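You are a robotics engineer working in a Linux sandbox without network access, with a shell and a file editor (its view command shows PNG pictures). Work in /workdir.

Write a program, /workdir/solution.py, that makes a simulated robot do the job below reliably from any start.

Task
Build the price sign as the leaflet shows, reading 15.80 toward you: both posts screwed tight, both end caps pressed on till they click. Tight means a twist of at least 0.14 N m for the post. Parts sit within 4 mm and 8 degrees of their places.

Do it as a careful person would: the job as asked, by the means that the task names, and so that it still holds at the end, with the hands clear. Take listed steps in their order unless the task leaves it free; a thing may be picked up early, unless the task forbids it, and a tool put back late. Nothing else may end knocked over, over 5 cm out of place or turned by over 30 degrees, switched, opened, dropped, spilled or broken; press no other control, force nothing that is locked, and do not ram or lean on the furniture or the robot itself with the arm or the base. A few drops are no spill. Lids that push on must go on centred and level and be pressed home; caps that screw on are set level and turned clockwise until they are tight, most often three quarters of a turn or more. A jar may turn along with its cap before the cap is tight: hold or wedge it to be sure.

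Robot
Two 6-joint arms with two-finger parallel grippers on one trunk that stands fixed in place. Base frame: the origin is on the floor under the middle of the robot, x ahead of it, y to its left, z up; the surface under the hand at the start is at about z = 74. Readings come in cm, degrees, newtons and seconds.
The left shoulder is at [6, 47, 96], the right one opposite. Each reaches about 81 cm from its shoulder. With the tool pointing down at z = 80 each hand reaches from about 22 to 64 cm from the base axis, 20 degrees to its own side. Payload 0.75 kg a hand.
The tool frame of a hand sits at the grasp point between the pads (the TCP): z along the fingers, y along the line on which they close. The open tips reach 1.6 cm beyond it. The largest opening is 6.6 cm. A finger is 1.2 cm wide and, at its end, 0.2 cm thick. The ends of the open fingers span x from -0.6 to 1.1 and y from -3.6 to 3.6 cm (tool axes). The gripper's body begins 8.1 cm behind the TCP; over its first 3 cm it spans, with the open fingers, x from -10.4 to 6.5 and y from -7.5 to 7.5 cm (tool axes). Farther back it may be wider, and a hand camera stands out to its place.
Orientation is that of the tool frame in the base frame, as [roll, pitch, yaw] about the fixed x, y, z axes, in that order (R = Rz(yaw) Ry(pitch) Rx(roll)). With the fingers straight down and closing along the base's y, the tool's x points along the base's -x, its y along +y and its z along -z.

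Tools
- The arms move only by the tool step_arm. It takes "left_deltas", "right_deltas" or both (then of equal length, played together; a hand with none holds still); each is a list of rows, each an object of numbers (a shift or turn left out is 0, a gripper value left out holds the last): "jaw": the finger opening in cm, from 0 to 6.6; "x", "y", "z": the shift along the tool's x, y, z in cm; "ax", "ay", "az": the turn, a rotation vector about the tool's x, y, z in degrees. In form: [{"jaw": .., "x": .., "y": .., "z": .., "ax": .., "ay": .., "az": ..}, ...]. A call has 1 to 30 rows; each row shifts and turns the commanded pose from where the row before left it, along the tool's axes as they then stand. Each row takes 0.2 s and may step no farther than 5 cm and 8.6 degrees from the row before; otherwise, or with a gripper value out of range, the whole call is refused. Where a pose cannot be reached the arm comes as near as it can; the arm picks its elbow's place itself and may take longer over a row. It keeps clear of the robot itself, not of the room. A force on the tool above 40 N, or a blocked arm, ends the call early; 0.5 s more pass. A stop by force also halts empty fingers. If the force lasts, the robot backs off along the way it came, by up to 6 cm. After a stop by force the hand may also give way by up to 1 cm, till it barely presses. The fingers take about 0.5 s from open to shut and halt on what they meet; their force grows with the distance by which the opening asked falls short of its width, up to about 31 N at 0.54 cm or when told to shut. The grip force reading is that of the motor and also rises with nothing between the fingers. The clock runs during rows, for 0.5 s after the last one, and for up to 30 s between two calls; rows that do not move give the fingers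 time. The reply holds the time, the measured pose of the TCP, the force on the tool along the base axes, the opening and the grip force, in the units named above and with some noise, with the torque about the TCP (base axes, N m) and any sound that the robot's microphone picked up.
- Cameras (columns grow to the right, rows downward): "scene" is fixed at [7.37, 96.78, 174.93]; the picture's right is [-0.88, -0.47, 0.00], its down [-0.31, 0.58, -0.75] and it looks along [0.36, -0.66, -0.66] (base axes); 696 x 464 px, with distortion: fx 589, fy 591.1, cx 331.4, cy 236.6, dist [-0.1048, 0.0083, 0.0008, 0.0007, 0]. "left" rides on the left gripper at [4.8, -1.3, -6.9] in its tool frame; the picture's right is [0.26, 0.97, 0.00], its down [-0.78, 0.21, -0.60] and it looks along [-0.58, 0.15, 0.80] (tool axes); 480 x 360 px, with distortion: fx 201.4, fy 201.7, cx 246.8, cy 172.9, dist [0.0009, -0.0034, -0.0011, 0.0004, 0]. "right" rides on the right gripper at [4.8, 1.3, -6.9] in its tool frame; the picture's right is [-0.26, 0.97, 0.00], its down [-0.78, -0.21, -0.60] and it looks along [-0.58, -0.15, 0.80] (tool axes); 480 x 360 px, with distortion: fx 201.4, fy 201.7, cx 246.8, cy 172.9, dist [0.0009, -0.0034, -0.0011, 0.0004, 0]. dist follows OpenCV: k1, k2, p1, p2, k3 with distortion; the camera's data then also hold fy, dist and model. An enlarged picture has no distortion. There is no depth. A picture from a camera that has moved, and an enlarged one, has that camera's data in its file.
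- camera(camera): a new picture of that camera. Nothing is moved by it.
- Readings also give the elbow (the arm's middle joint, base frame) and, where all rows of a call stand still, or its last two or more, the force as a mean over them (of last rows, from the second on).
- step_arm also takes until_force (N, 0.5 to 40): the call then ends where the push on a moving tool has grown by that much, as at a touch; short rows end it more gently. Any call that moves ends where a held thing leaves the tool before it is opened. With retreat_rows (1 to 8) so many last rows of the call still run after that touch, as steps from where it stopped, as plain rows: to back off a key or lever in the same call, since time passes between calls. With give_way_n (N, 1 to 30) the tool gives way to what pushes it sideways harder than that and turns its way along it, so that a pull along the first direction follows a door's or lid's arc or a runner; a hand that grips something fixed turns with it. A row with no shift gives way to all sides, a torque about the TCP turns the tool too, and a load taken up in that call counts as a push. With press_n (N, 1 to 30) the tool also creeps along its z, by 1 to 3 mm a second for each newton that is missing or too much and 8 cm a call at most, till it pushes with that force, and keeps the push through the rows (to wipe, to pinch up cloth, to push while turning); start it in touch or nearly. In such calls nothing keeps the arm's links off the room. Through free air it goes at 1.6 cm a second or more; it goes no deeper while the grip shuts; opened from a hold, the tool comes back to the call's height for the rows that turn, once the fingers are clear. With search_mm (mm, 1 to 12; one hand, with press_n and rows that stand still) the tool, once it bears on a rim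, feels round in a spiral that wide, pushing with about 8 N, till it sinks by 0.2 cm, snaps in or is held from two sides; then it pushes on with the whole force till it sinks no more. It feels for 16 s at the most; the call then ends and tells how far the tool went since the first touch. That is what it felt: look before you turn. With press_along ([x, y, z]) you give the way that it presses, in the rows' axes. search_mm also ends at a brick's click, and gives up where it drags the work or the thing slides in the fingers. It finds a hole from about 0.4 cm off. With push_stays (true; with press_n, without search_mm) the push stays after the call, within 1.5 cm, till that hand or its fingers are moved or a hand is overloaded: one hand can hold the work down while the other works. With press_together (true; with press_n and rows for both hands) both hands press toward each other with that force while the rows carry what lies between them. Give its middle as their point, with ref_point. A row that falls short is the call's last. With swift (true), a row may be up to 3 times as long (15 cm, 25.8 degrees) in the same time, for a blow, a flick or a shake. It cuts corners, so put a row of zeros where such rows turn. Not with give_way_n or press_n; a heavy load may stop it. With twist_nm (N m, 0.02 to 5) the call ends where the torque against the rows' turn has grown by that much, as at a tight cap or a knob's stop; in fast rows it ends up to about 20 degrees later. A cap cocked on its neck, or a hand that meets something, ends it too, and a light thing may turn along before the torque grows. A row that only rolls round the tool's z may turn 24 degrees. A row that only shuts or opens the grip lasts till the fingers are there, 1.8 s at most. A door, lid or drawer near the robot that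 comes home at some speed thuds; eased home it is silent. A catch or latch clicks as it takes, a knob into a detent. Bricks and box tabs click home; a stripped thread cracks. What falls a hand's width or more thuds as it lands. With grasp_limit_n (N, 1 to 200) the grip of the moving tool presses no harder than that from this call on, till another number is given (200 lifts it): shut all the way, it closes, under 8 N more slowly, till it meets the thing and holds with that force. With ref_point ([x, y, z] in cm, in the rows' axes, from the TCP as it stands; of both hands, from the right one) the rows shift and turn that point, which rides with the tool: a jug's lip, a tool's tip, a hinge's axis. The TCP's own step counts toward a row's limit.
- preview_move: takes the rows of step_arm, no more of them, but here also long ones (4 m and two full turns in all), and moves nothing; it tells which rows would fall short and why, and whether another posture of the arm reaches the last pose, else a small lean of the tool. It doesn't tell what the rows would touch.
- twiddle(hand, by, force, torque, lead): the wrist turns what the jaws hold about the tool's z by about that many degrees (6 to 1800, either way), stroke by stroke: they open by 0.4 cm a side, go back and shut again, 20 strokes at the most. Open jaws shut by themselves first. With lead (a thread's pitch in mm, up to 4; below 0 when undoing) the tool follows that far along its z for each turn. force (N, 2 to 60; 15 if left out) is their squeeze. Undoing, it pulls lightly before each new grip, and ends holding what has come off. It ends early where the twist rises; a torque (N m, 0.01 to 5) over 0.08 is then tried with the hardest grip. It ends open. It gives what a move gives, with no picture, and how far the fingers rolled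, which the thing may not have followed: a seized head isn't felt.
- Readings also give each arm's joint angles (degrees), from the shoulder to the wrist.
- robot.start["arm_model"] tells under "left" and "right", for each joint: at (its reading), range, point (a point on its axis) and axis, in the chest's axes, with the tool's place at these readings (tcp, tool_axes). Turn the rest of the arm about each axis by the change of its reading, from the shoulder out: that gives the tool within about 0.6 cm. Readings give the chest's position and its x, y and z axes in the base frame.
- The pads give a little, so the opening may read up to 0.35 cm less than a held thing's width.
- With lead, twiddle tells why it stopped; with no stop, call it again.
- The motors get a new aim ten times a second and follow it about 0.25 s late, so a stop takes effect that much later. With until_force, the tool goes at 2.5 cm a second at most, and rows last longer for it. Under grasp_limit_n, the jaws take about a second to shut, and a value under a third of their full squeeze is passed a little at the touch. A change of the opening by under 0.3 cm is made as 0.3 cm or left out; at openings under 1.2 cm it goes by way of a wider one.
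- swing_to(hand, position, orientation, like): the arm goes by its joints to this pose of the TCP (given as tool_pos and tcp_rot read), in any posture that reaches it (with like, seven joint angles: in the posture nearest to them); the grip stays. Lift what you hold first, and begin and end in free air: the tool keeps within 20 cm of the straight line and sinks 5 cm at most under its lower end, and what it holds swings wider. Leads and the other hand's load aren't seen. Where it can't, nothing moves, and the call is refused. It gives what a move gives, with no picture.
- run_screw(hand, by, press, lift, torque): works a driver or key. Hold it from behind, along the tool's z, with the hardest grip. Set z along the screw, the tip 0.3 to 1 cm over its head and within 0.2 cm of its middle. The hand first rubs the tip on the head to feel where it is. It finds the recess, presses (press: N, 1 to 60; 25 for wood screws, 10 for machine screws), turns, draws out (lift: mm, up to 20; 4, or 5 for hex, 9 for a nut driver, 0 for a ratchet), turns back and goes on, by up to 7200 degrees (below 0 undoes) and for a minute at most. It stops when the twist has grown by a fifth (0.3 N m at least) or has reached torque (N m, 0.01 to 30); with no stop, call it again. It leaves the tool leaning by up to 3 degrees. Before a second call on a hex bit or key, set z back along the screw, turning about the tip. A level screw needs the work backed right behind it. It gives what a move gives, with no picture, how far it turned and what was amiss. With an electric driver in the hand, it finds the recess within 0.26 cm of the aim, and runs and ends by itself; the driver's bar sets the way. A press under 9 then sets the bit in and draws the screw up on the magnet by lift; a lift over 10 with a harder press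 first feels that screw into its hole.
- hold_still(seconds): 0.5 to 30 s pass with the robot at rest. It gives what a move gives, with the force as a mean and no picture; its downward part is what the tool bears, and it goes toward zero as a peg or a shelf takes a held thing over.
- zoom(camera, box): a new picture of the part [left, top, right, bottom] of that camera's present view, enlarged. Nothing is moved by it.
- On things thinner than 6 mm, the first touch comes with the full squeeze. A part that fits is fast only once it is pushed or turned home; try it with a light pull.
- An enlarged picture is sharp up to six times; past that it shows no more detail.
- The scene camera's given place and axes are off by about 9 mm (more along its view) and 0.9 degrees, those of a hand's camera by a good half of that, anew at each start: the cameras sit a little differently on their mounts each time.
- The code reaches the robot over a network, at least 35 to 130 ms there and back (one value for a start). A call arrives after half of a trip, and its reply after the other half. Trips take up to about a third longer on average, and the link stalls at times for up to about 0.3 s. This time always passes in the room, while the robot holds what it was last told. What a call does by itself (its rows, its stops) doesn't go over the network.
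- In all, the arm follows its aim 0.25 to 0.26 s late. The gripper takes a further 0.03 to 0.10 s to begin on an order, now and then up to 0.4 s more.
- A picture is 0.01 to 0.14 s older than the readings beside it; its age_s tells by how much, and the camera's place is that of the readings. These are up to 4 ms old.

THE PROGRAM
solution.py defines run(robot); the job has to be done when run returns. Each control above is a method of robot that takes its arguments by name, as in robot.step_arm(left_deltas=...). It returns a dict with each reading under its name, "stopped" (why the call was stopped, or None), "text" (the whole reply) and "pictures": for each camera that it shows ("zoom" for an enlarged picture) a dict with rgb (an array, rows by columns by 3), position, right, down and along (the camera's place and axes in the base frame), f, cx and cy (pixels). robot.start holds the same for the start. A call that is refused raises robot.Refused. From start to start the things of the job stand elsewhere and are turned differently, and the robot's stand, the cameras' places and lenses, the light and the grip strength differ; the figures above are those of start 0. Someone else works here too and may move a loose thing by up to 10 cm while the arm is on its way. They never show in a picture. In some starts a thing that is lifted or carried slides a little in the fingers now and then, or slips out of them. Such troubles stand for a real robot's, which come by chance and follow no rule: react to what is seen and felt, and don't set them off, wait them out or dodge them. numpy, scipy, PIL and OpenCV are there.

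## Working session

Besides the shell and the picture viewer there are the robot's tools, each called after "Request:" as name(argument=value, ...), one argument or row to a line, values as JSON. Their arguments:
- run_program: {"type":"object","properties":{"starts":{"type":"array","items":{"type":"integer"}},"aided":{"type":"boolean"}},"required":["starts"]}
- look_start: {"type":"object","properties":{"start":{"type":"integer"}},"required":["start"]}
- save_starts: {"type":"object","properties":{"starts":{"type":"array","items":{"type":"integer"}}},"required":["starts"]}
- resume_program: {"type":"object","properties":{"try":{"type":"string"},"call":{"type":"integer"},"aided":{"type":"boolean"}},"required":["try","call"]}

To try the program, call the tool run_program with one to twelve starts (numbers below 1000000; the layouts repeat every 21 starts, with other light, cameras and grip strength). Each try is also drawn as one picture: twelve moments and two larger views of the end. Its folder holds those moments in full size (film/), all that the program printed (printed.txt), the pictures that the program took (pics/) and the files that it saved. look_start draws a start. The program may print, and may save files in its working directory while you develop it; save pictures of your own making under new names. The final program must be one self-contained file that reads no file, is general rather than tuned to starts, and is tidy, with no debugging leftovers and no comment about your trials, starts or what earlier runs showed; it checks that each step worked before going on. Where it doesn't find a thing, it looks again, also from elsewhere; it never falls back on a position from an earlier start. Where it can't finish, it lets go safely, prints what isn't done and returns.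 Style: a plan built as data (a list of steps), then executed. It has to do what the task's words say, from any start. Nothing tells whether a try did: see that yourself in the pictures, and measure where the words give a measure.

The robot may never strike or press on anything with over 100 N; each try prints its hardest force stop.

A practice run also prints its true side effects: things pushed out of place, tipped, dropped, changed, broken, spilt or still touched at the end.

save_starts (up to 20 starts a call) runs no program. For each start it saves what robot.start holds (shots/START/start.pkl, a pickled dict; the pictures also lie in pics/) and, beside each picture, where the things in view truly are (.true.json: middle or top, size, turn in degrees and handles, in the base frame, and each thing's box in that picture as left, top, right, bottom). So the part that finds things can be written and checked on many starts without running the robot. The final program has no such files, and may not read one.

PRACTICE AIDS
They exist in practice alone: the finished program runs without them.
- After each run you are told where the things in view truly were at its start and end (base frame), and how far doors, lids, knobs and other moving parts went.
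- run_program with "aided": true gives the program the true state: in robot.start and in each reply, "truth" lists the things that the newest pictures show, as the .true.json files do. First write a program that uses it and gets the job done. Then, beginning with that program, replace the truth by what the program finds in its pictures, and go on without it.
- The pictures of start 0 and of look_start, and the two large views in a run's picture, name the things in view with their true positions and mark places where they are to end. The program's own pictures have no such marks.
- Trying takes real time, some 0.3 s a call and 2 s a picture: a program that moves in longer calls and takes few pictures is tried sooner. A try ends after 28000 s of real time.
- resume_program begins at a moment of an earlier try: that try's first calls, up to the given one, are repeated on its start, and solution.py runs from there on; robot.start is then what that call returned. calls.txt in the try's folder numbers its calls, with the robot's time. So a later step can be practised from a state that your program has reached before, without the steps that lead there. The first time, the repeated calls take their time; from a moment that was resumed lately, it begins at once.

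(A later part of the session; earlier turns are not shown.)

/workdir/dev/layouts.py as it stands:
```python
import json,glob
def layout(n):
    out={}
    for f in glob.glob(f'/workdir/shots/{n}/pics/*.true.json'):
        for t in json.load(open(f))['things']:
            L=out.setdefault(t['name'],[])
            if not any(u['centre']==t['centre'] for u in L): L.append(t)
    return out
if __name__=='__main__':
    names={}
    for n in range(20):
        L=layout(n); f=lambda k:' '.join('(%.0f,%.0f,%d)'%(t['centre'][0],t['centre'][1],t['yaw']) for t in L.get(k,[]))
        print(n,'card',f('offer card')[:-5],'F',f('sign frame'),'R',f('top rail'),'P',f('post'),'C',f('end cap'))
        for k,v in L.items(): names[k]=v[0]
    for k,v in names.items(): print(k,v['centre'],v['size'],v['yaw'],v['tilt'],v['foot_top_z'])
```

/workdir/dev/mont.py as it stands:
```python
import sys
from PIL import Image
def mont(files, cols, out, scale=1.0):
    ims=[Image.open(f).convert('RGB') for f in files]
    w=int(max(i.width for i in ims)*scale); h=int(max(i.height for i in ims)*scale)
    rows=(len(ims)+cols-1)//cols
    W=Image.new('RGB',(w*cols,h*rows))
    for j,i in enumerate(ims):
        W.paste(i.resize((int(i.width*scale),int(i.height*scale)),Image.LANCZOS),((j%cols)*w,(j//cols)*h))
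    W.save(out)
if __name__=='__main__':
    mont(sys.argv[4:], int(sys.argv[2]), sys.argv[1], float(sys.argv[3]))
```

```bash
cd /workdir && cat src/i_find.py; python3 dev/layouts.py
```

```text
from h_grasps import *
from scipy.optimize import linear_sum_assignment
# ---------------------------------------------------------------- finding the things

def overhead(view, level, scale):
    """An empty view straight down from a view's place, with scale pixels to the cm on a level over the table.

    Also returns where each of its pixels lies in the given view.
    """
    eye = view.camera.at
    camera = Node('overhead', pose(eye, [[0, 1, 0], [1, 0, 0], [0, 0, -1]]))
    above = View(np.zeros((100 * scale, 160 * scale, 1), np.float32), scale * (eye[2] - level), (eye[1::-1] - (-80, 10)) * scale, camera)
    pixels = np.stack(np.meshgrid(np.arange(above.w), np.arange(above.h)), -1)
    uv, z = view.project(above.on_level(pixels, level))
    return above, np.where(z[..., None] > 1, uv, -9).astype(np.float32), above.on_level(pixels, TABLE)


def stencil(above, pieces, T, origin, size, band):
    """For each colour of the pieces at the pose T: 1 where it should show, and less than 0 in a band round them."""
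    labels = np.zeros((size, size), np.uint8)
    for k, (shape, offset) in enumerate(pieces):
        labels[above.paint(np.zeros_like(labels), shape, T @ offset, origin=origin) > 0] = k + 1
    around = (cv2.dilate(labels, np.ones((2 * band + 1,) * 2)) > 0) & (labels == 0)
    colours = np.array([''] + [shape.colour for shape, _ in pieces])
    return {c: ((colours == c)[labels] - 0.5 * around).astype(np.float32) for c in set(colours[1:]) - {'white'}}


def sightings(view, hidden, on_table, pieces, rests, yaws):
    """Poses on the table in which pieces (shape, offset) cover their colours in a view, the best first."""
    cloud = np.vstack([apply(offset, shape.box) for shape, offset in pieces])
    middle, span = (cloud.min(0) + cloud.max(0)) / 2, np.linalg.norm(np.ptp(cloud, axis=0))
    level, scale = TABLE + apply(rests[0], middle)[2], int(np.clip(50 / span, 1, 5) + 0.5)
    above, uv, ground = overhead(view, level, scale)
    free = view.open_at(uv) & (cv2.remap(hidden, uv, None, cv2.INTER_NEAREST) == 0) & on_table(ground)
    maps = {shape.colour: (2 * cv2.remap(view.colour_map(shape.colour), uv, None, cv2.INTER_LINEAR) - 1) * free for shape, _ in pieces}
    blobs = cv2.GaussianBlur(sum(m.clip(0) for c, m in maps.items() if c != 'white'), (0, 0), span * scale / 6)
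    half, reach, band = int((0.6 * span + 2) * scale), int((span / 3 + 1) * scale), max(2, int(0.7 * scale))
    maps = {c: np.pad(m, half + reach) for c, m in maps.items()}
    free, found = np.pad(free.astype(np.float32), half + reach), []
    for _ in range(10):
        _, strength, _, anchor = cv2.minMaxLoc(blobs)
        if strength < 0.04:
            break
        cv2.circle(blobs, anchor, int(1.3 * reach), 0, -1)
        window = tuple(slice(a, a + 2 * (half + reach) + 1) for a in anchor[::-1])
        for rest, yaw in itertools.product(rests, yaws):
            T = turn(Z, yaw) @ rest
            T = pose((above.on_level(anchor, level) - apply(T, middle)) * (1, 1, 0) + TABLE * Z) @ T
            shown = stencil(above, pieces, T, np.subtract(anchor, half), 2 * half + 1, band)
            _, score, _, at = cv2.minMaxLoc(sum(cv2.matchTemplate(maps[c][window], s, cv2.TM_CCORR) for c, s in shown.items()))
            weights = sum(np.abs(s) for s in shown.values())
            seen = (weights * free[window][at[1]:at[1] + 2 * half + 1, at[0]:at[0] + 2 * half + 1]).sum()
            if score > 0.3 * seen + 0.1 * weights.sum():
                found.append((score, pose(np.r_[np.subtract(at[::-1], reach) / scale, 0]) @ T))
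    return [T for _, T in sorted(found, key=lambda sighting: -sighting[0])]


def try_pose(view, pieces, others, T, spread):
    """Fits pieces (shape, offset) near the pose T with all else held still; returns their mean mark and the pose."""
    belief, root = Belief(), Node('trial', T)
    belief.loosen(belief.add(root, slack()), spread, pose(apply(T, pieces[0][0].middle)))
    bodies = [Node('piece', offset, shape, root) for shape, offset in pieces]
    still = View(view.raw, view.f, view.centre, Node('camera', view.camera.world), view.blind)
    return agreement(fit(belief, still, bodies, bodies + others)), root.T


def distinct(poses, shape, spins, count):
    """The first few of the poses that differ from one another by more than a symmetry."""
    kept, boxes = [], np.array([apply(spin, shape.box) for spin in spins])
    for T in poses:
        gaps = [np.abs(apply(T, boxes) - apply(other, shape.box)).max((1, 2)).min() for other in kept]
        if len(kept) < count and min(gaps, default=np.inf) > 0.8 + 0.05 * shape.span:
            kept.append(T)
    return kept


SIGNS = '0135689.'
FONT = """
...####... .......... ...###.... ..######.. ...#####.. ....###... ...####... ..........
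..######.. ....##.... ..######.. ..######.. ...#####.. ..######.. ..######.. ..........
..##..##.. ....##.... ..#...##.. ..##...... ..##...#.. ..##..##.. ..##..##.. ..........
.###..##.. .....#.... ......##.. ..##...... ..##...... ..##..##.. .##...##.. ..........
.###..###. .....#.... ......##.. ..#####... ..#####... ..##..##.. .###...#.. ..........
.##...###. .....#.... ...####... ..######.. .#######.. ..######.. ..##..###. ..........
.##...###. .....#.... ...#####.. ......##.. .########. ..######.. ..#######. ..........
.###..###. .....#.... .....###.. ......###. .###..###. ..##.###.. ...#####.. ..........
.###..###. .....#.... ......###. ......###. ..##...##. .##...###. ......##.. ..........
..##..##.. .....#.... ......###. ......##.. ..##...##. .###..###. ......##.. ..........
..######.. ....###... .###..##.. .###.###.. ..###.##.. .###..###. ..##.###.. ....###...
...####... ...####... ..######.. ..#####... ...#####.. ..######.. ..#####... ...####...
....##.... ....###... ...####... ...###.... ....##.... ...####... ...###.... ....###...
"""
GLYPHS = {sign: cv2.resize(np.float32([[c == '#' for c in row] for row in FONT.split()[k::len(SIGNS)]]), (60, 78))
          for k, sign in enumerate(SIGNS)}


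def legibility(view, T, sign):
    """How well the front of a tile at T shows a sign, up to 1."""
    x, z = np.meshgrid(np.arange(-1.8, 1.8, 0.05), np.arange(6.0, 1.5, -0.05))
    c = view.sample(view.project(apply(T, np.stack([x, np.full_like(x, -0.5), z], -1)))[0])
    return cv2.matchTemplate(1 - c[..., 1] / (c[..., 0] + 0.02), GLYPHS[sign], cv2.TM_CCOEFF_NORMED).max()


def rearrange(parts, order):
    """Gives each of several like parts the place of another."""
    for part, (T, slot) in zip(parts, [(parts[k].T, parts[k].slot) for k in order]):
        part.T, part.slot = T, slot


LOOKOUTS = [(60, 25), (66, 38), (68, 8), (40, 25), (40, 48), (33, 0), (60, -25), (66, -35), (40, -25), (40, -48)]


class Surveyor(Cell):
    """Knows which things there are, and finds those that are missing."""

    def __init__(self, robot):
        super().__init__(robot)
        self.everything = []
        self.rack, self.base, self.leaflet = (self.enlist(Node(name, shape=shape)) for name, shape in
                                              (('rack', RACK), ('base', BASE), ('leaflet', LEAFLET)))
        self.frame, self.rail = (self.enlist(Part(name, KINDS[name])) for name in ('frame', 'rail'))
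        self.stand = self.enlist(Node('card stand', shape=STAND))
        self.card = self.enlist(Part('card', KINDS['card']), self.stand, pose(STAND_TOP * Z), slack((0.1, 0.05, 0), (1.5, 0, 0.3)))
        self.enlist(Node('flash', shape=FLASH), self.card)
        self.tiles = {sign: self.enlist(Part(f'tile "{sign}"', KINDS['tile']), self.rack, pose((*slot, RACK_TOP)),
                                        slack((0.03, 0.03, 0), (0.5, 0, 0.3))) for sign, slot in zip(SIGNS, RACK_SLOTS)}
        self.posts, self.caps = ([self.enlist(Part(f'{side} {name}', KINDS[name])) for side in ('left', 'right')]
                                 for name in ('post', 'cap'))
        for stud, post in zip(STUDS, self.posts):
            self.enlist(Node('stud', shape=STUD), self.base, pose(stud))
            self.enlist(Node('spigot', shape=SPIGOT), post)

    def enlist(self, node, parent=None, T=np.eye(4), spread=None):
        """Adds a thing that is yet to be found, or one that rides on another, fixed there unless it has a spread."""
        node.T, node.parent = T, parent
        self.everything.append(node)
        if parent is None:
            self.missing.append(node)
        if parent is None or spread is not None:
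            self.belief.add(node, slack() if spread is None else spread)
        return node

    def set_missing(self, node, missing):
        self.missing = [body for body in self.everything if (missing if body is node else body in self.missing)]
        self.things = [body for body in self.everything if not any(body.rides_on(other) for other in self.missing)]

    def lose(self, node):
        """Gives a thing up as missing; it keeps the pose in which it was last believed to be."""
        if self.holder(node):
            self.holder(node).held = None
        self.belief.pin(node, node.world, None, slack())
        self.set_missing(node, True)

    def pieces(self, node):
        return [(body.shape, inv(node.world) @ body.world) for body in self.everything if body.rides_on(node)]

    def guesses(self, node, view):
        """Where a view suggests that a thing lies on the table."""
        shape, loose = node.shape, isinstance(node, Part)
        hidden = np.zeros_like(view.blind)
        for body in self.things:
            if view.shows(body) and not (shape is TILE and body.shape in (RACK, BASE)):
                view.paint(hidden, EASEL if body is self.leaflet else body.shape, body.world, 0.3)
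        if view.camera is self.scene:
            self.table.note(view, cv2.dilate(hidden, np.ones((5, 5))))
        pieces = [piece for piece in self.pieces(node) if piece[0] not in (STUD, SPIGOT)]
        yaws = np.arange(*((0, 360) if loose else (-168, -10)), 6 if shape.span > 15 else 15)
        margin = 0.5 if shape.span > 12 else 2
        return sightings(view, hidden, lambda P: self.table.at(self.table.from_edge, P) > margin, pieces,
                         node.kind.rests if loose else [np.eye(4)], yaws)

    def overlaps(self, shape, T):
        """Whether a shape at T would reach well into a known thing."""
        return any(min(shape.distance(apply(inv(T) @ body.world, body.shape.skin)).min(),
                       body.shape.distance(apply(inv(body.world) @ T, shape.skin)).min()) < -0.65 for body in self.things)

    def examine(self, node, camera, poses, spread, parent=None):
        """Looks closely at a place where a missing thing may have one of the poses; returns whether it is there."""
        shape, pieces, place = node.shape, self.pieces(node), Node('place', pose(apply(poses[0], node.shape.middle)))
        close = self.picture(camera, place.at, 0.55 * shape.span + 3)
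        others = [body for body in self.things if close.shows(body)]
        free = np.hypot(spread, self.belief.doubt(place, camera) * (1 - ON_TABLE))

        def merit(trial):
            return trial[0] - 0.12 * (trial[2][2, 2] < 0.9) - (parent is None and self.overlaps(shape, trial[1]))

        trials = [(*try_pose(close, pieces, others, T, free), T) for T in poses]
        trials += [(*try_pose(close, pieces, others, T, free), guess) for _, T, guess in sorted(trials, key=merit)[-2:]]
        mark, T, guess = max(trials, key=merit)
        log('   examine', node.name, camera.name, apply(T, shape.middle), heading(T).round(), T[2, 2].round(1), np.array([t[0] for t in trials]))
        if mark < (0.5 if node is self.leaflet else 0.6) or parent is None and self.overlaps(shape, T):
            return False
        self.belief.pin(node, T, None, slack(3, 8), place.T)
        self.set_missing(node, False)
        fit(self.belief, close, self.bodies_of(node), others + self.bodies_of(node), search=False)
        self.belief.constrain(node, parent, guess, pose(node.middle), (5 * spread if parent else np.where(spread > 0, np.inf, 0)) + 1e-3)
        self.belief.attach(node, parent)
        return True

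    def locate(self, node, view, hints=()):
        """Looks for a missing thing in its seats, at the hinted poses and wherever a view seems to show it."""
        shape, loose = node.shape, isinstance(node, Part)
        for parent, T in node.seats.items() if loose else ():
            if parent in self.things and self.examine(node, view.camera, [parent.world @ T], slack(0.15, 2), parent):
                return
        spread = slack(2.5, 7) if node is self.leaflet else slack(0.3 + shape.span / 50, 5)
        guesses = np.array(distinct([*hints, *self.guesses(node, view)], shape, node.kind.spins if loose else [np.eye(4)], 40))
        for _ in range(5):
            if not len(guesses):
                return
            near = np.linalg.norm((guesses - guesses[0]) @ np.r_[shape.middle, 1], axis=1) < shape.span / 2
            if self.examine(node, view.camera, guesses[near][:8], spread * ON_TABLE):
                return
            guesses = guesses[~near]

    def search(self, camera):
        """Fits the known things in a camera's view, and looks in it for the missing ones, the large ones first."""
        view = self.picture(camera)
        self.take_in(view)
        for node in list(self.missing):
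            earlier = [other.shape for other in self.missing[:self.missing.index(node)]]
            if node.shape not in earlier and (node.shape.span > 12 or all(shape.span < 12 for shape in earlier)):
                self.locate(node, view)

    def overlook(self):
        """Moves the arms out of the scene camera's way and searches its view."""
        for arm in self.arms:
            self.park(arm)
        self.search(self.scene)

    def inspect(self, part):
        """Makes sure of a lying part from close by and from the side, where its two ends can be told apart."""
        length = part.world[:3, np.argmax(part.shape.high - part.shape.low)] * (1, 1, 0)
        camera = self.visit(part.middle, 18 + part.shape.span / 3,
                            lambda sights: np.abs(angle(sights, -Z) - 35) + 60 * np.abs(sights @ length))
        if camera is not None:
            view = self.picture(camera)
            self.take_in(view)
            self.lose(part)
            self.locate(part, view, [part.T, about(part.middle, turn(Z, 180)) @ part.T])

    def survey(self):
        """Looks for the missing things from the scene camera, and then with the hands from all over the table."""
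        points = [(*node.middle[:2], TABLE + 3) for node in self.missing if node.at.any()] + [(*xy, TABLE + 3) for xy in LOOKOUTS]
        for point in [None, *points, None]:
            before = list(self.missing)
            if not before:
                return
            if point is None:
                self.overlook()
            elif camera := self.visit(np.array(point), 32):
                self.search(camera)
            for node in before:
                if node not in self.missing and isinstance(node, Part) and node.parent is None:
                    self.inspect(node)
        if self.leaflet in self.missing:
            self.everything.remove(self.leaflet)
            self.set_missing(self.leaflet, False)
        if self.missing:
            raise Trouble('not found: ' + ', '.join(node.name for node in self.missing))

    def sight_table(self):
        """Finds the large things with the scene camera, so that the arms have landmarks."""
        for arm in self.arms:
            arm.anchor()
        self.overlook()
        if self.rack in self.missing and self.base in self.missing:
            raise Trouble('neither the base nor the rack is seen')

    def take_stock(self):
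        """Makes sure of each loose part, finds the rest, and tells the left ones from the right ones."""
        for part in sorted(self.things, key=lambda body: body.at[1]):
            if isinstance(part, Part) and part.parent is None:
                self.inspect(part)
        self.survey()
        for pair in (self.posts, self.caps):
            rearrange(pair, np.argsort([-part.at[1] for part in pair]))

    def read_tiles(self):
        """Reads the tiles in the rack, from close by if the scene camera doesn't show them well."""
        tiles, point, front = list(self.tiles.values()), self.rack.middle + 2 * Z, self.rack.world[:3, 1]
        for arm in self.arms:
            self.park(arm)
        for distance in (None, 26, 22):
            camera = distance and self.visit(point, distance, lambda sights: 2 * angle(sights, front - Z)) or self.scene
            view = self.picture(camera, point, 13)
            self.take_in(view)
            scores = np.array([[legibility(view, tile.world, sign) for tile in tiles] for sign in SIGNS])
            signs, order = linear_sum_assignment(-scores)
            log('   read', order, scores[signs, order])
            if scores[signs, order].min() > 0.65:
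                rearrange(tiles, order)
                for part in [*tiles, self.card]:
                    part.seats[part.parent] = part.T
                return
        raise Trouble('the tiles cannot be read')
0 card (64,-25 F (50,-29,-86) R (57,-29,-96) P (44,12,-101) (70,-23,-74) C (39,9,-174) (40,-13,108)
1 card (69,-20 F (49,-20,-68) R (60,-21,-85) P (46,44,-129) (50,2,-15) C (48,22,-46) (54,16,63)
2 card (69,-20 F (46,-30,-92) R (41,-8,-16) P (49,23,-95) (52,10,-91) C (55,20,157) (46,9,-51)
3 card (64,-35 F (36,-26,89) R (53,-38,101) P (39,10,97) (71,-19,44) C (46,13,-104) (50,-6,53)
4 card (59,-20 F (42,-8,-7) R (47,-33,-95) P (42,44,-59) (40,-21,-103) C (44,17,-119) (33,16,-36)
5 card (64,-25 F (54,-31,-78) R (31,-10,79) P (45,17,160) (43,5,-19) C (51,11,6) (49,-5,-111)
6 card (69,-20 F (36,-11,-63) R (54,-20,-73) P (42,25,-158) (54,7,122) C (50,21,-98) (42,9,-180)
7 card (64,-20 F (35,-21,130) R (57,-26,-84) P (37,35,116) (48,-1,-25) C (71,24,-52) (47,14,52)
8 card (69,-20 F (55,-23,-84) R (63,-25,-92) P (47,39,-149) (44,-11,47) C (50,14,15) (57,4,-163)
9 card (59,-20 F (50,-27,89) R (32,-26,-75) P (43,23,-178) (38,16,10) C (39,37,-96) (46,4,-113)
10 card (64,-25 F (50,-25,-88) R (58,-25,100) P (32,17,114) (38,-10,55) C (44,9,26) (47,-5,51)
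11 card (69,-20 F (57,-16,-90) R (61,-25,-89) P (69,32,82) (38,-17,-71) C (48,24,-43) (44,2,-168)
12 card (69,-20 F (52,-23,-90) R (61,-21,-76) P (56,11,-113) (41,-1,-127) C (39,34,-50) (47,-22,-80)
13 card (59,-20 F (34,-18,90) R (53,-24,-93) P (39,16,173) (43,-7,138) C (40,32,-167) (32,9,-67)
14 card (69,-20 F (50,-23,94) R (61,-23,-88) P (38,43,50) (48,3,63) C (48,17,159) (56,18,27)
15 card (59,-20 F (38,-24,-103) R (47,-21,-92) P (70,13,42) (35,6,10) C (40,19,157) (37,11,-16)
16 card (64,-35 F (35,-26,159) R (58,-43,87) P (59,12,176) (42,-1,-120) C (70,12,81) (47,-15,-7)
17 card (64,-25 F (42,-25,-64) R (57,-34,-97) P (65,39,-60) (40,0,37) C (44,22,56) (49,-9,60)
18 card (59,-15 F (29,-13,-98) R (54,-20,-91) P (40,13,-51) (25,4,-117) C (45,23,-2) (47,-5,160)
19 card (59,-15 F (33,-12,-153) R (51,-21,-94) P (34,32,58) (34,11,84) C (42,14,-156) (45,7,-118)
sign frame [32.9, -12.3, 79.5] [29.0, 2.8, 11.1] -153.0 0 [74.0, 85.1]
figure one tile [46.5, 36.9, 77.6] [3.6, 1.0, 6.2] -90.0 0 [74.5, 80.7]
figure five tile [53.5, 47.7, 77.6] [3.6, 1.0, 6.2] -90.0 0 [74.5, 80.7]
point tile [46.5, 42.3, 77.6] [3.6, 1.0, 6.2] -90.0 0 [74.5, 80.7]
figure eight tile [46.5, 53.1, 77.6] [3.6, 1.0, 6.2] -90.0 0 [74.5, 80.7]
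figure zero tile [53.5, 53.1, 77.6] [3.6, 1.0, 6.2] -90.0 0 [74.5, 80.7]
top rail [50.8, -20.8, 75.4] [29.4, 2.8, 2.8] -94.0 0 [74.0, 76.8]
offer card [59.0, -15.0, 78.1] [18.0, 0.5, 7.5] -90.0 0 [74.4, 81.9]
post [34.3, 32.2, 75.2] [2.5, 2.5, 9.6] 58.0 90 [74.0, 76.5]
end cap [42.5, 14.2, 75.1] [2.2, 2.2, 2.2] -156.0 0 [74.0, 76.2]
figure nine tile [53.5, 36.9, 77.6] [3.6, 1.0, 6.2] -90.0 0 [74.5, 80.7]
figure three tile [46.5, 47.7, 77.6] [3.6, 1.0, 6.2] -90.0 0 [74.5, 80.7]
figure six tile [53.5, 42.3, 77.6] [3.6, 1.0, 6.2] -90.0 0 [74.5, 80.7]
sign base [55.0, 15.0, 75.2] [27.0, 10.0, 2.5] -90.0 0 [74.0, 76.5]
```

```bash
cd /workdir && ls runs | tail -12; ls runs/036_start212 | head -50; tail -90 runs/036_start212/log.txt | cut -c1-260
```

```text
033_start37
033_start38
034_start0
034_start11
034_start15
034_start16
036_start210
036_start212
036_start215
036_start220
036_start221
036_start225
calls.txt
film
film.png
log.txt
pics
printed.txt
s1.pkl
s10.pkl
s11.pkl
s12.pkl
s13.pkl
s14.pkl
s15.pkl
s16.pkl
s17.pkl
s18.pkl
s19.pkl
s2.pkl
s20.pkl
s21.pkl
s3.pkl
s4.pkl
s5.pkl
s6.pkl
s7.pkl
s8.pkl
s9.pkl
solution.py
v
## 21 press the left cap on call 933 cpu 82 wall 994
  v193 [938] left f197 0.1s  (7)
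  v194 [940] left f336 0.0s  (1)
   jaw 2.07 2.2 lean 0.35180949326651 skew 0.0
  v195 [949] left f197 0.1s left cap:0.93 (7)
  v196 [952] left f197 0.2s left cap:0.98 (5)
  v197 [954] scene f3129 0.2s left cap:1.00 (5)
  v198 [955] left f383 0.2s left cap:0.92 (4)
  v199 [958] left f361 0.2s left cap:0.92 (4)
  v200 [964] left f197 0.2s frame:0.74 left cap:0.78 (5)
   at [-0.27 -0.17  1.24  1.08  1.22  0.19] [ 4.6 -2.4 19.1]
  [965 step_arm] {'press_n': 7, 'press_along': [0.026694160875997814, -0.009995351029938992, 0.9995936748148411], 'search_mm': 3} stopped in row 8 (left hand): it sank and bears again, or is held from two sides; the comm | ['time_s: 1309.2', 'the left tool wen
  v201 [967] left f197 0.2s frame:0.72 left cap:0.74 (5)
   at [-0.08  0.34  0.52  0.1   0.82  0.06] [ 0.5 -1.1  0.5]
  [968 step_arm] {'press_n': 8, 'press_along': [0.02876689032407864, -0.011622171865706788, 0.9995185796868085]}  | ['time_s: 1312.5', 'stops so far: 2, the hardest at 40 N']
  v202 [970] left f197 0.3s rail:0.37 left cap:0.73 (5)
   pressed 8 [-0.34  0.14  0.43 -0.57  1.51  0.24] [-0.02 -0.05  9.46 -0.03  0.16 -0.05] ['stopped', 'text', 'time_s', 'left_tool_pos', 'left_tcp_rot', 'left_ft_force', 'left_mean force', 'left_torque', 'left_gripper_width', 'left_finger_force', 'left_joint an
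  [971 step_arm] {'press_n': 14, 'press_along': [0.03926115425732035, -0.02866341607158174, 0.9988177863566736]}  | ['time_s: 1315.8', 'stops so far: 2, the hardest at 40 N']
  v203 [973] left f197 0.2s frame:0.54 rail:0.31 left cap:0.75 (5)
   pressed 14 [-0.75 -0.07  0.5  -0.96  3.1   0.65] [-0.02 -0.05  9.46 -0.03  0.16 -0.05] ['stopped', 'text', 'time_s', 'left_tool_pos', 'left_tcp_rot', 'left_ft_force', 'left_mean force', 'left_torque', 'left_gripper_width', 'left_finger_force', 'left_joint a
  [974 step_arm] {'press_n': 20, 'press_along': [0.05984397690935727, -0.05481905707627176, 0.9967013441377143]}  | ['time_s: 1319.1', 'stops so far: 2, the hardest at 40 N']
  v204 [976] left f197 0.2s frame:0.67 rail:0.30 left cap:0.57 (5)
  v205 [976] left f197 0.2s frame:0.67 rail:0.30 left cap:0.76 (5)
   pressed 20 [-1.06 -0.24  0.54 -2.77  4.35  0.83] [-0.02 -0.05  9.47 -0.03  0.16 -0.05] ['stopped', 'text', 'time_s', 'left_tool_pos', 'left_tcp_rot', 'left_ft_force', 'left_mean force', 'left_torque', 'left_gripper_width', 'left_finger_force', 'left_joint a
  [977 step_arm] {'press_n': 26, 'press_along': [0.08602918451850833, -0.08189158914963958, 0.9929213196596263]}  | ['time_s: 1322.6', 'stops so far: 2, the hardest at 40 N']
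  v206 [979] left f197 0.2s frame:0.56 rail:0.39 left cap:0.65 (5)
  v207 [979] left f197 0.2s frame:0.58 rail:0.40 left cap:0.95 (5)
   pressed 26 [-1.02 -0.32  0.67 -7.    3.71  1.63] [-0.02 -0.05  9.47 -0.03  0.17 -0.05] ['stopped', 'text', 'time_s', 'left_tool_pos', 'left_tcp_rot', 'left_ft_force', 'left_mean force', 'left_torque', 'left_gripper_width', 'left_finger_force', 'left_joint a
  v208 [982] left f197 0.4s card stand:0.65 card:0.35 (7)
   cap [-13.69   0.01  10.17]
!! TROUBLE press the left cap on : the left cap did not click
  v209 [986] left f197 0.4s card:0.29 (6)
  v210 [988] left f344 0.2s frame:0.73 (4)
   jaw 2.07 2.2 lean 0.7810960880244324 skew 0.0
  v211 [992] left f197 0.2s  (4)
  v212 [992] left f197 0.2s  (4)
  v213 [992] left f197 0.2s left cap:0.88 (5)
  v214 [994] left f197 0.2s left cap:1.00 (5)
  v215 [996] scene f3129 0.2s frame:0.56 left cap:1.00 (5)
  v216 [997] left f381 0.2s left cap:0.91 (4)
  v217 [999] left f369 0.2s left cap:0.85 (4)
  v218 [1006] left f197 0.2s  (4)
  v219 [1006] left f197 0.2s  (4)
  v220 [1006] left f197 0.2s  (4)
!! TROUBLE press the left cap on : the left cap has shifted in the fingers
  v221 [1012] left f197 0.2s left cap:0.85 (5)
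  v222 [1014] scene f3129 0.2s frame:0.41 left cap:0.88 (5)
  v223 [1015] left f384 0.2s left cap:0.93 (4)
  v224 [1018] left f363 0.2s left cap:0.78 (4)
  v225 [1024] left f197 0.2s  (4)
  v226 [1024] left f197 0.2s  (4)
  v227 [1024] left f197 0.2s  (4)
!! TROUBLE press the left cap on : the left cap has shifted in the fingers
  v228 [1030] left f197 0.2s left cap:0.95 (5)
  v229 [1032] scene f3129 0.2s frame:0.60 left cap:1.00 (5)
  v230 [1033] left f383 0.2s left cap:0.90 (4)
  v231 [1035] left f370 0.2s left cap:0.85 (4)
  v232 [1040] left f197 0.2s  (4)
  v233 [1040] left f197 0.3s left cap:0.29 (5)
  v234 [1040] left f197 0.3s left cap:0.29 (5)
!! TROUBLE press the left cap on : the left cap has shifted in the fingers
  v235 [1046] left f197 0.2s left cap:0.87 (5)
  v236 [1048] scene f3129 0.2s frame:0.72 left cap:1.00 (5)
  v237 [1049] left f386 0.2s left cap:0.89 (4)
  v238 [1051] left f369 0.2s left cap:0.95 (4)
  v239 [1058] left f197 0.2s  (4)
  v240 [1058] left f197 0.2s  (4)
  v241 [1058] left f197 0.2s  (4)
!! TROUBLE press the left cap on : the left cap has shifted in the fingers
  v242 [1064] left f197 0.2s left cap:0.92 (5)
  v243 [1066] scene f3129 0.2s left cap:1.00 (5)
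  v244 [1067] left f385 0.2s left cap:0.89 (4)
  v245 [1069] left f370 0.2s  (3)
  v246 [1069] left f370 0.2s left cap:0.87 (4)
  v247 [1075] left f197 0.2s  (4)
  v248 [1075] left f197 0.2s  (4)
  v249 [1075] left f197 0.2s  (4)
!! TROUBLE press the left cap on : the left cap has shifted in the fingers
!! GAVE UP
sign frame [37.7, 4.7, 89.0] -87.0 0 [83.4, 94.5]
figure one tile [37.3, 11.1, 88.7] -87.0 0 [85.6, 91.8]
figure five tile [37.6, 6.9, 88.7] -87.0 0 [85.6, 91.8]
point tile [37.8, 2.6, 88.7] -87.0 0 [85.6, 91.8]
top rail [37.7, 4.7, 93.3] 93.0 0 [91.9, 94.7]
offer card [69.0, -20.0, 78.1] -90.0 0 [74.4, 81.9]
post [37.2, 13.7, 80.2] -94.0 0 [75.4, 85.0]
post [38.2, -4.3, 80.2] -77.0 0 [75.4, 85.0]
end cap [15.1, 62.2, 98.4] 41.0 14 [97.0, 99.9]
end cap [36.6, 27.2, 75.1] 103.0 0 [74.0, 76.2]
## end call 1078 cpu 96 wall 1204
```

View /workdir/runs/036_start212/film.png

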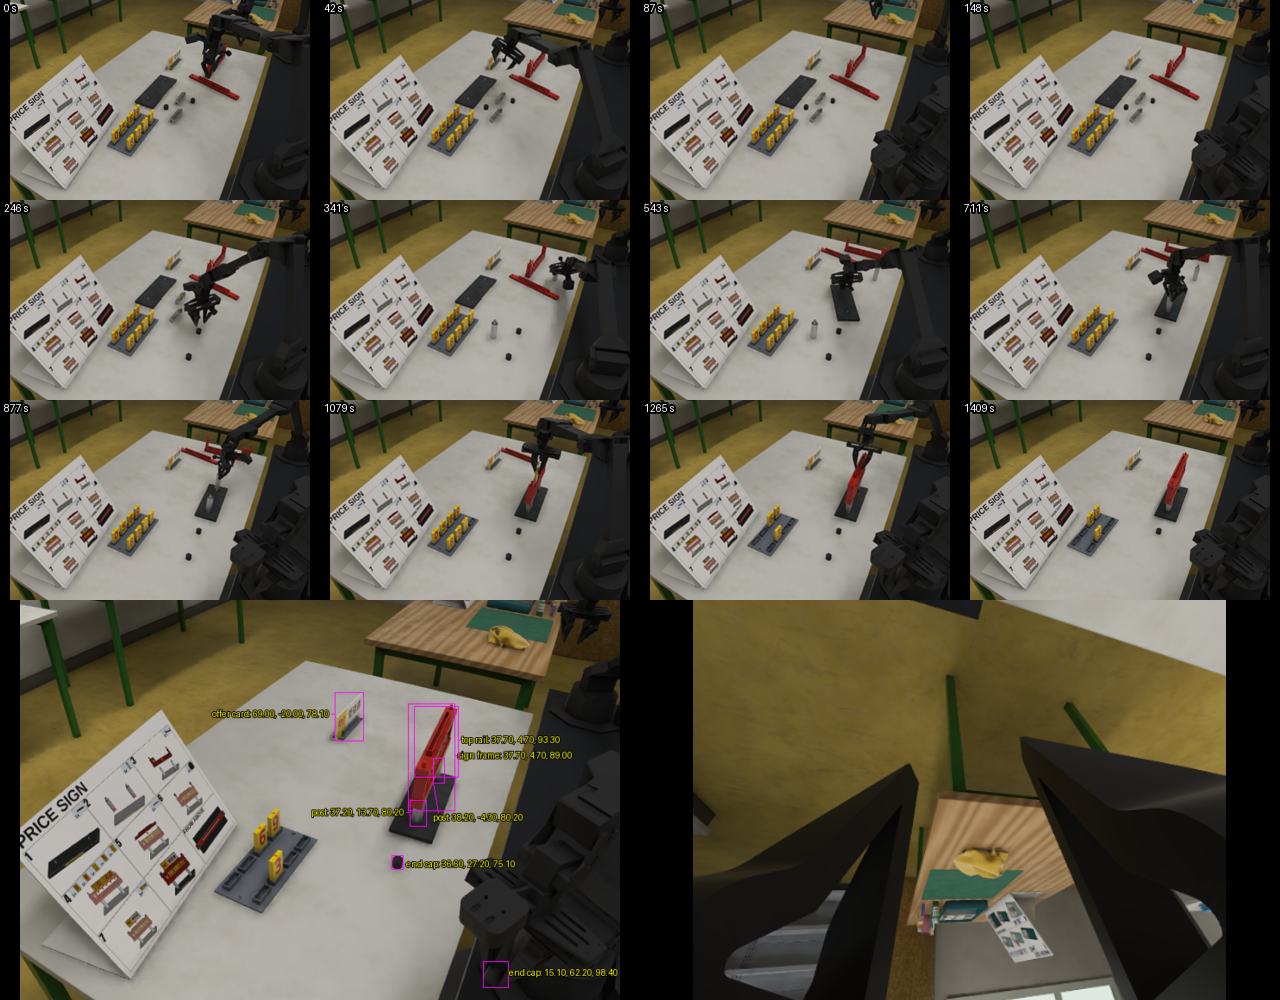

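```bash
cd /workdir && sed -n '/## 21 press/,$p' runs/036_start212/log.txt | grep -E "step_arm" | cut -c1-700; tail -30 runs/036_start212/printed.txt | cut -c1-400; grep -n "" runs/036_start212/calls.txt | sed -n '930,985p' | cut -c1-200
```

```text
  [965 step_arm] {'press_n': 7, 'press_along': [0.026694160875997814, -0.009995351029938992, 0.9995936748148411], 'search_mm': 3} stopped in row 8 (left hand): it sank and bears again, or is held from two sides; the comm | ['time_s: 1309.2', 'the left tool went since the first touch: [-0.41, -0.48, -0.77]', 'stops so far: 2, the hardest at 40 N']
  [968 step_arm] {'press_n': 8, 'press_along': [0.02876689032407864, -0.011622171865706788, 0.9995185796868085]}  | ['time_s: 1312.5', 'stops so far: 2, the hardest at 40 N']
  [971 step_arm] {'press_n': 14, 'press_along': [0.03926115425732035, -0.02866341607158174, 0.9988177863566736]}  | ['time_s: 1315.8', 'stops so far: 2, the hardest at 40 N']
  [974 step_arm] {'press_n': 20, 'press_along': [0.05984397690935727, -0.05481905707627176, 0.9967013441377143]}  | ['time_s: 1319.1', 'stops so far: 2, the hardest at 40 N']
  [977 step_arm] {'press_n': 26, 'press_along': [0.08602918451850833, -0.08189158914963958, 0.9929213196596263]}  | ['time_s: 1322.6', 'stops so far: 2, the hardest at 40 N']
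Trying to draw the base within reach: the base is not where it was
Trying to seat the tile "0": the left arm finds no free way
Trying to seat the tile "0": the left arm finds no free way
Trying to press the left cap on: the left cap did not click
Trying to press the left cap on: the left cap has shifted in the fingers
Trying to press the left cap on: the left cap has shifted in the fingers
Trying to press the left cap on: the left cap has shifted in the fingers
Trying to press the left cap on: the left cap has shifted in the fingers
Trying to press the left cap on: the left cap has shifted in the fingers
GAVE UP press the left cap on
930:930 1265.8 s zoom
931:931 1267.0 s step_arm
932:932 1268.8 s step_arm
933:933 1268.9 s zoom
934:934 1269.4 s preview_move
935:935 1276.0 s step_arm
936:936 1276.1 s preview_move
937:937 1279.5 s step_arm
938:938 1279.6 s zoom
939:939 1281.0 s step_arm
940:940 1281.1 s zoom
941:941 1282.5 s step_arm
942:942 1283.3 s step_arm
943:943 1284.1 s step_arm
944:944 1284.9 s step_arm
945:945 1285.6 s step_arm
946:946 1286.4 s step_arm
947:947 1287.4 s step_arm
948:948 1289.0 s step_arm
949:949 1289.1 s zoom
950:950 1289.2 s preview_move
951:951 1293.0 s step_arm
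952:952 1293.1 s zoom
953:953 1294.7 s step_arm
954:954 1294.8 s zoom
955:955 1295.1 s zoom
956:956 1296.1 s step_arm
957:957 1297.1 s step_arm
958:958 1297.2 s zoom
959:959 1298.1 s step_arm
960:960 1298.9 s step_arm
961:961 1299.7 s step_arm
962:962 1300.5 s step_arm
963:963 1301.4 s step_arm
964:964 1301.5 s zoom
965:965 1309.2 s step_arm
966:966 1310.0 s swing_to
967:967 1310.1 s zoom
968:968 1312.5 s step_arm
969:969 1313.3 s swing_to
970:970 1313.4 s zoom
971:971 1315.8 s step_arm
972:972 1316.6 s swing_to
973:973 1316.7 s zoom
974:974 1319.1 s step_arm
975:975 1319.9 s swing_to
976:976 1320.0 s zoom
977:977 1322.6 s step_arm
978:978 1323.6 s swing_to
979:979 1323.6 s zoom
980:980 1325.0 s step_arm
981:981 1326.8 s step_arm
982:982 1326.8 s zoom
983:983 1328.0 s swing_to
984:984 1328.8 s swing_to
985:985 1330.7 s step_arm
```

```bash
cd /workdir && rm -f /tmp/m.png; python3 dev/mont.py /tmp/m.png 3 0.9 runs/036_start212/v/{199,201,203,205,207,208}.jpg; sed -n 1,60p start0/pics/000_scene.json 2>/dev/null | head -5; ls start0 start0/pics
```

```text
{"position": [7.37, 96.78, 174.93], "right": [-0.8807, -0.4737, 0.0], "down": [-0.3114, 0.5791, -0.7535], "along": [0.3569, -0.6636, -0.6575], "f": 589.0, "cx": 331.4, "cy": 236.6, "fy": 591.1, "dist": [-0.1048, 0.0083, 0.0008, 0.0007, 0], "model": "radial", "age_s": 0.11}start0:
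pics

start0/pics:
000_left.json
000_left.png
000_right.json
000_right.png
000_scene.json
000_scene.png
```

View /tmp/m.png

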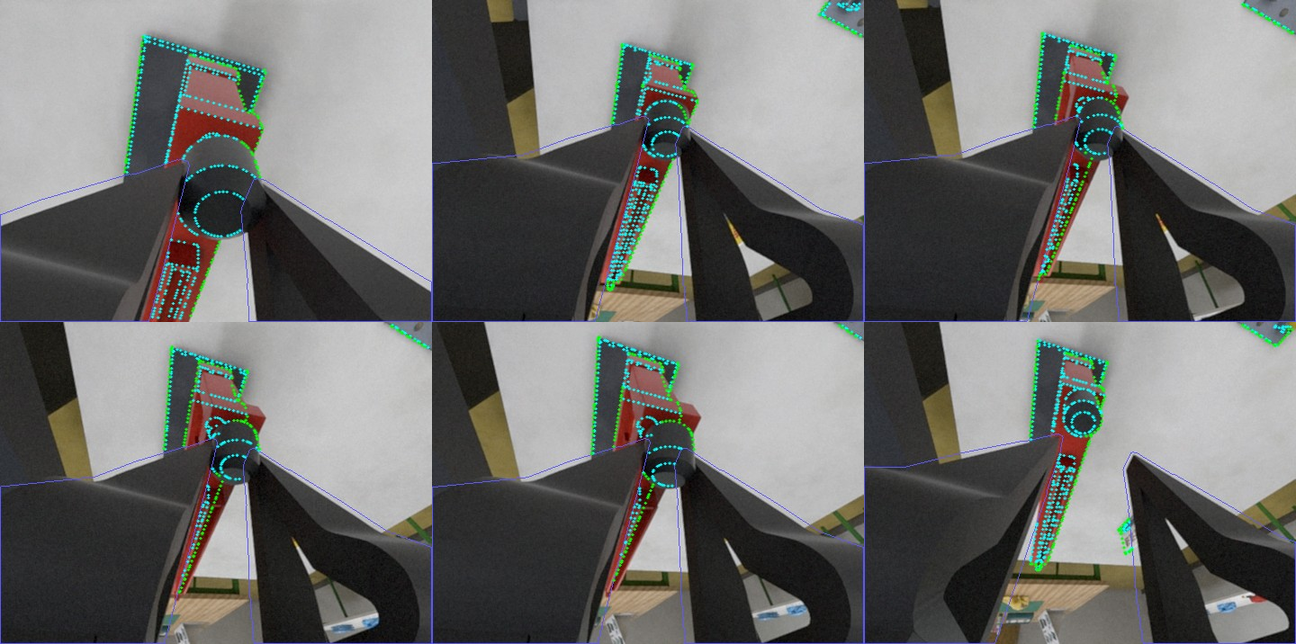

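```bash
cd /workdir && for s in 220 215; do echo "=== $s"; sed -n '/seat the frame/,/## 21/p' runs/036_start$s/log.txt | grep -E "^##|   at|sits|step_arm|TROUBLE|jaw|DOUBT" | sed -e "s/'press_along': \[[^]]*\],\? \?//" | cut -c1-230 | head -70; done
```

```text
=== 220
## 14 seat the frame call 687 cpu 75 wall 705
   jaw 2.76 2.8 lean 15.01954700480871 skew 0.0
   at [-0.05  0.09  0.07  0.21 -0.02  0.07] [3.9 1.1 9.9]
   sits [-0.01  0.08  0.01  0.03  0.18 -0.03]
## 15 seat the tile "1" call 714 cpu 77 wall 730
   jaw 0.89 1.0 lean 0.4332963226314899 skew 0.0
   at [-0.04 -0.04  0.07 -0.11 -0.51 -0.08] [ 3.5 -2.5 12.7]
   sits [ 0.02 -0.01  0.   -0.03 -0.48  0.08]
## 16 seat the tile "5" call 747 cpu 79 wall 761
   jaw 0.88 1.0 lean 0.3431470367401818 skew 0.0
   at [-0.03  0.03  0.03  0.17  0.02 -0.2 ] [  9.5 -12.8  15.8]
   sits [ 0.02  0.04  0.01 -0.09 -0.44 -0.05]
## 17 seat the tile "." call 778 cpu 81 wall 787
   jaw 0.88 1.0 lean 7.553805548234121 skew 0.0
   at [ 0.    0.06 -0.01 -0.17  0.    0.19] [  9.1 -11.8  15.4]
   sits [ 0.02  0.01  0.   -0.02 -0.3  -0.1 ]
## 18 seat the tile "8" call 807 cpu 83 wall 813
   jaw 0.89 1.0 lean 14.947508682966285 skew 0.0
   at [ 0.09  0.06  0.04 -0.14  0.03 -0.03] [ 2.8 -2.5  8.9]
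   sits [ 0.03  0.    0.01  0.   -0.25 -0.08]
## 19 seat the tile "0" call 835 cpu 86 wall 843
   jaw 0.89 1.0 lean 22.9422120371849 skew 0.0
   at [ 0.03 -0.04  0.   -0.07  0.16  0.61] [ 12.6 -16.7  13.8]
   sits [ 0.   -0.02  0.01  0.03  0.22  0.11]
## 20 seat the rail call 866 cpu 87 wall 872
   jaw 2.71 2.8 lean 14.977533080179173 skew 0.0
   at [-0.14  0.08  1.03  0.95  0.67  0.38] [5.5 5.9 0.8]
  [898 step_arm] {'press_n': 7, 'search_mm': 3} stopped in row 8 (right hand): the force on the tool passed its limit at 40 N (the reading | ['time_s: 1181.7', 'the right tool went since the first touch: [0.21, 0.04, 0.03]', 'stop
   at [-0.18  0.39  0.12  2.52  0.93 -0.21] [-3.  -3.5 -2.1]
   sits [-0.   -0.01  0.    0.16  0.15 -0.06]
## 21 press the left cap on call 903 cpu 89 wall 929
=== 215
## 14 seat the frame call 663 cpu 86 wall 742
   jaw 2.75 2.8 lean 7.431049472201409 skew 0.0
   at [-0.09  0.02  0.14  0.01  0.32 -0.35] [ 8.9 13.1 13.5]
   sits [ 0.    0.    0.    0.06 -0.08 -0.11]
## 15 seat the tile "1" call 692 cpu 88 wall 770
   DOUBT 0.5881577691316515 0.6064207792200641
   jaw 0.9 1.0 lean 0.2093361961018291 skew 0.0
   at [ 0.    0.03  0.07  0.14 -0.82 -0.07] [ 2.8 -4.  13.6]
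   sits [ 0.01  0.04  0.   -0.05 -0.54 -0.09]
## 16 seat the tile "5" call 725 cpu 90 wall 801
   jaw 0.9 1.0 lean 0.49172167386722215 skew 0.0
   at [ 0.03  0.1   0.02  0.47  0.19 -0.2 ] [ 5.8 -6.9 15.6]
   sits [ 0.02  0.04  0.01 -0.11  0.09 -0.05]
## 17 seat the tile "." call 752 cpu 92 wall 828
   jaw 0.9 1.0 lean 0.23950879334385286 skew 0.0
   at [ 0.06  0.01  0.06  0.01 -0.52 -0.01] [ 10.3 -14.3  18. ]
   sits [-0.01 -0.02  0.    0.2   0.09  0.01]
## 18 seat the tile "8" call 780 cpu 94 wall 856
   jaw 0.9 1.0 lean 7.201217603905889 skew 0.0
   at [ 0.1   0.04  0.03  0.2  -0.06 -0.29] [  9.3 -14.1  15. ]
   sits [ 0.   -0.02  0.    0.15  0.29 -0.1 ]
## 19 seat the tile "0" call 806 cpu 96 wall 882
   jaw 0.9 1.0 lean 22.42291700401969 skew 0.0
   at [ 0.32 -0.03  1.26  0.1  -1.34 -0.33] [ 10.5 -13.   18.6]
  [835 step_arm] {'press_n': 7, 'search_mm': 3}  | ['time_s: 1202.2', 'the left tool went since the first touch: [-0.04, 0.38, -0.49]', 'stops so far: 1']
   DOUBT 0.5411852422609521 0.5699207255901998
   DOUBT 0.5420415780099276 0.6245030092956382
   DOUBT 0.5376936888715463 0.6308364872775538
   at [ 0.45 -0.08  0.85  0.26 -4.84  0.26] [-2.9  3.1 -1.3]
   DOUBT 0.527422731832171 0.6640181193225412
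!! TROUBLE seat the tile "0" : the left arm cannot reach that pose
   jaw 0.9 1.0 lean 22.547810840158515 skew 0.0
   DOUBT 0.5269788125540432 0.5798835371206981
   at [ 0.42  0.03  1.49  0.36 -1.21 -0.26] [  9.4 -12.9  15.9]
  [878 step_arm] {'press_n': 7, 'search_mm': 3} stopped in row 8 (left hand): the force on the tool passed its limit at 40 N (the readings | ['time_s: 1268.0', 'the left tool went since the first touch: [-0.46, -0.48, -0.68]', 'st
   DOUBT 0.5427086555210128 0.7453470535284765
   DOUBT 0.5404117280351723 0.5392243046913195
   DOUBT 0.5369610220838654 0.5356212642943513
   at [ 0.8   0.02  0.82  0.77 -2.22 -0.31] [-3.5  5.3 -2.4]
   DOUBT 0.39083284546777014 0.5781417610630095
   DOUBT 0.4435541899836818 0.4725777489196475
   DOUBT 0.46807350771651185 0.6893639802741042
   at [-0.09 -0.19  1.39  0.21 -0.55 -0.32] [ 6.6 -6.4 11.7]
  [891 step_arm] {'press_n': 7, 'search_mm': 3}  | ['time_s: 1295.7', 'the left tool went since the first touch: [-0.02, -0.06, -0.04]', 'stops so far: 2, the hardest at 40 N']
   DOUBT 0.4874085270250063 0.49416923964422005
   DOUBT 0.48447648976544844 0.5075801902006771
   DOUBT 0.48070829153737443 0.5113935249417071
   at [-0.08 -0.07  1.49  0.85 -1.31 -0.44] [-0.8  1.4  0.8]
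   DOUBT 0.41042833384539607 0.35491900667843396
   DOUBT 0.3958216675189668 0.3279172288406995
   DOUBT 0.4042898106773499 0.44211661816657755
   DOUBT 0.3878066603107883 0.42468937675612656
   DOUBT 0.40271508753860413 0.35620436676312084
   DOUBT 0.40376759780510846 0.3971514928948691
   DOUBT 0.4042296452367197 0.42409806804699995
   DOUBT 0.4269474322567269 0.45028293131651737
   DOUBT 0.438859233857444 0.45281332009031244
   DOUBT 0.4297152529861183 0.45989209259344277
!! TROUBLE seat the tile "0" : the tile "0" has shifted in the fingers
   DOUBT 0.5024758406041946 0.47881623446485005
   DOUBT 0.4344287248726071 0.3668934773159813
   DOUBT 0.39486731927441 0.42136252304034644
   DOUBT 0.415608162475419 0.4249875246198051
   DOUBT 0.3759504745044854 0.42224624189630533
   DOUBT 0.4081001544896711 0.41198145973807376
   DOUBT 0.4071344775486733 0.4128167919636124
   DOUBT 0.3981489595303282 0.40766274830156557
   DOUBT 0.4673359692477511 0.6029976881496669
   at [ 0.19  0.04  1.53 -0.05 -0.98  0.93] [ 8.4 -6.5 14.3]
  [921 step_arm] {'press_n': 7, 'search_mm': 3}  | ['time_s: 1341.9', 'the left tool went since the first touch: [0.02, -0.03, -0.23]', 'stops so far: 2, the hardest at 40 N']
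```

```bash
cd /workdir && sed -n '/## 19 seat the tile/,/835 step_arm/p' runs/036_start215/log.txt | cut -c1-200; sed -n '/## 19 seat the tile/,/TROUBLE/p' runs/036_start212/log.txt | cut -c1-200
```

```text
## 19 seat the tile "0" call 806 cpu 96 wall 882
  v166 [811] left f197 0.3s rack:0.73 leaflet:0.72 card stand:0.49 card:0.54 flash:0.00 (8)
  v167 [813] left f381 0.2s rack:0.54 leaflet:0.72 tile "6":0.72 tile "9":0.23 (6)
   jaw 0.9 1.0 lean 22.42291700401969 skew 0.0
  v168 [818] left f197 0.3s card stand:0.57 card:0.49 flash:0.01 tile "0":0.87 (8)
  v169 [823] left f197 0.2s base:0.46 card:0.00 tile "0":0.84 (8)
  v170 [825] scene f3488 0.2s base:0.73 tile "0":1.00 (8)
  v171 [826] left f394 0.3s base:0.34 rail:0.74 tile "0":0.99 (6)
  v172 [828] left f382 0.3s card:0.26 tile "0":0.95 (7)
  v173 [834] left f197 0.2s frame:0.73 card:0.00 tile "0":0.67 (8)
  v174 [834] left f197 0.3s frame:0.71 card:0.00 tile "0":0.84 (8)
   at [ 0.32 -0.03  1.26  0.1  -1.34 -0.33] [ 10.5 -13.   18.6]
  [835 step_arm] {'press_n': 7, 'press_along': [0.42040202131446636, -0.005229453877397037, 0.9073228715764324], 'search_mm': 3}  | ['time_s: 1202.2', 'the left tool went since the first touch: [-0.04
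## 19 seat the tile "0" call 862 cpu 77 wall 909
  v174 [865] left f197 0.1s rack:0.68 (4)
  v175 [867] left f340 0.1s rack:0.48 (4)
   jaw 0.9 1.0 lean 15.079113939249188 skew 0.0
  v176 [876] left f197 0.1s rack:0.58 tile "0":1.00 (4)
!! TROUBLE seat the tile "0" : the left arm finds no free way
```

```bash
cd /workdir && rm -f /tmp/m.png; python3 dev/mont.py /tmp/m.png 3 0.9 runs/036_start215/v/{168,169,170,171,172,174}.jpg
```

```text
(no output)
```

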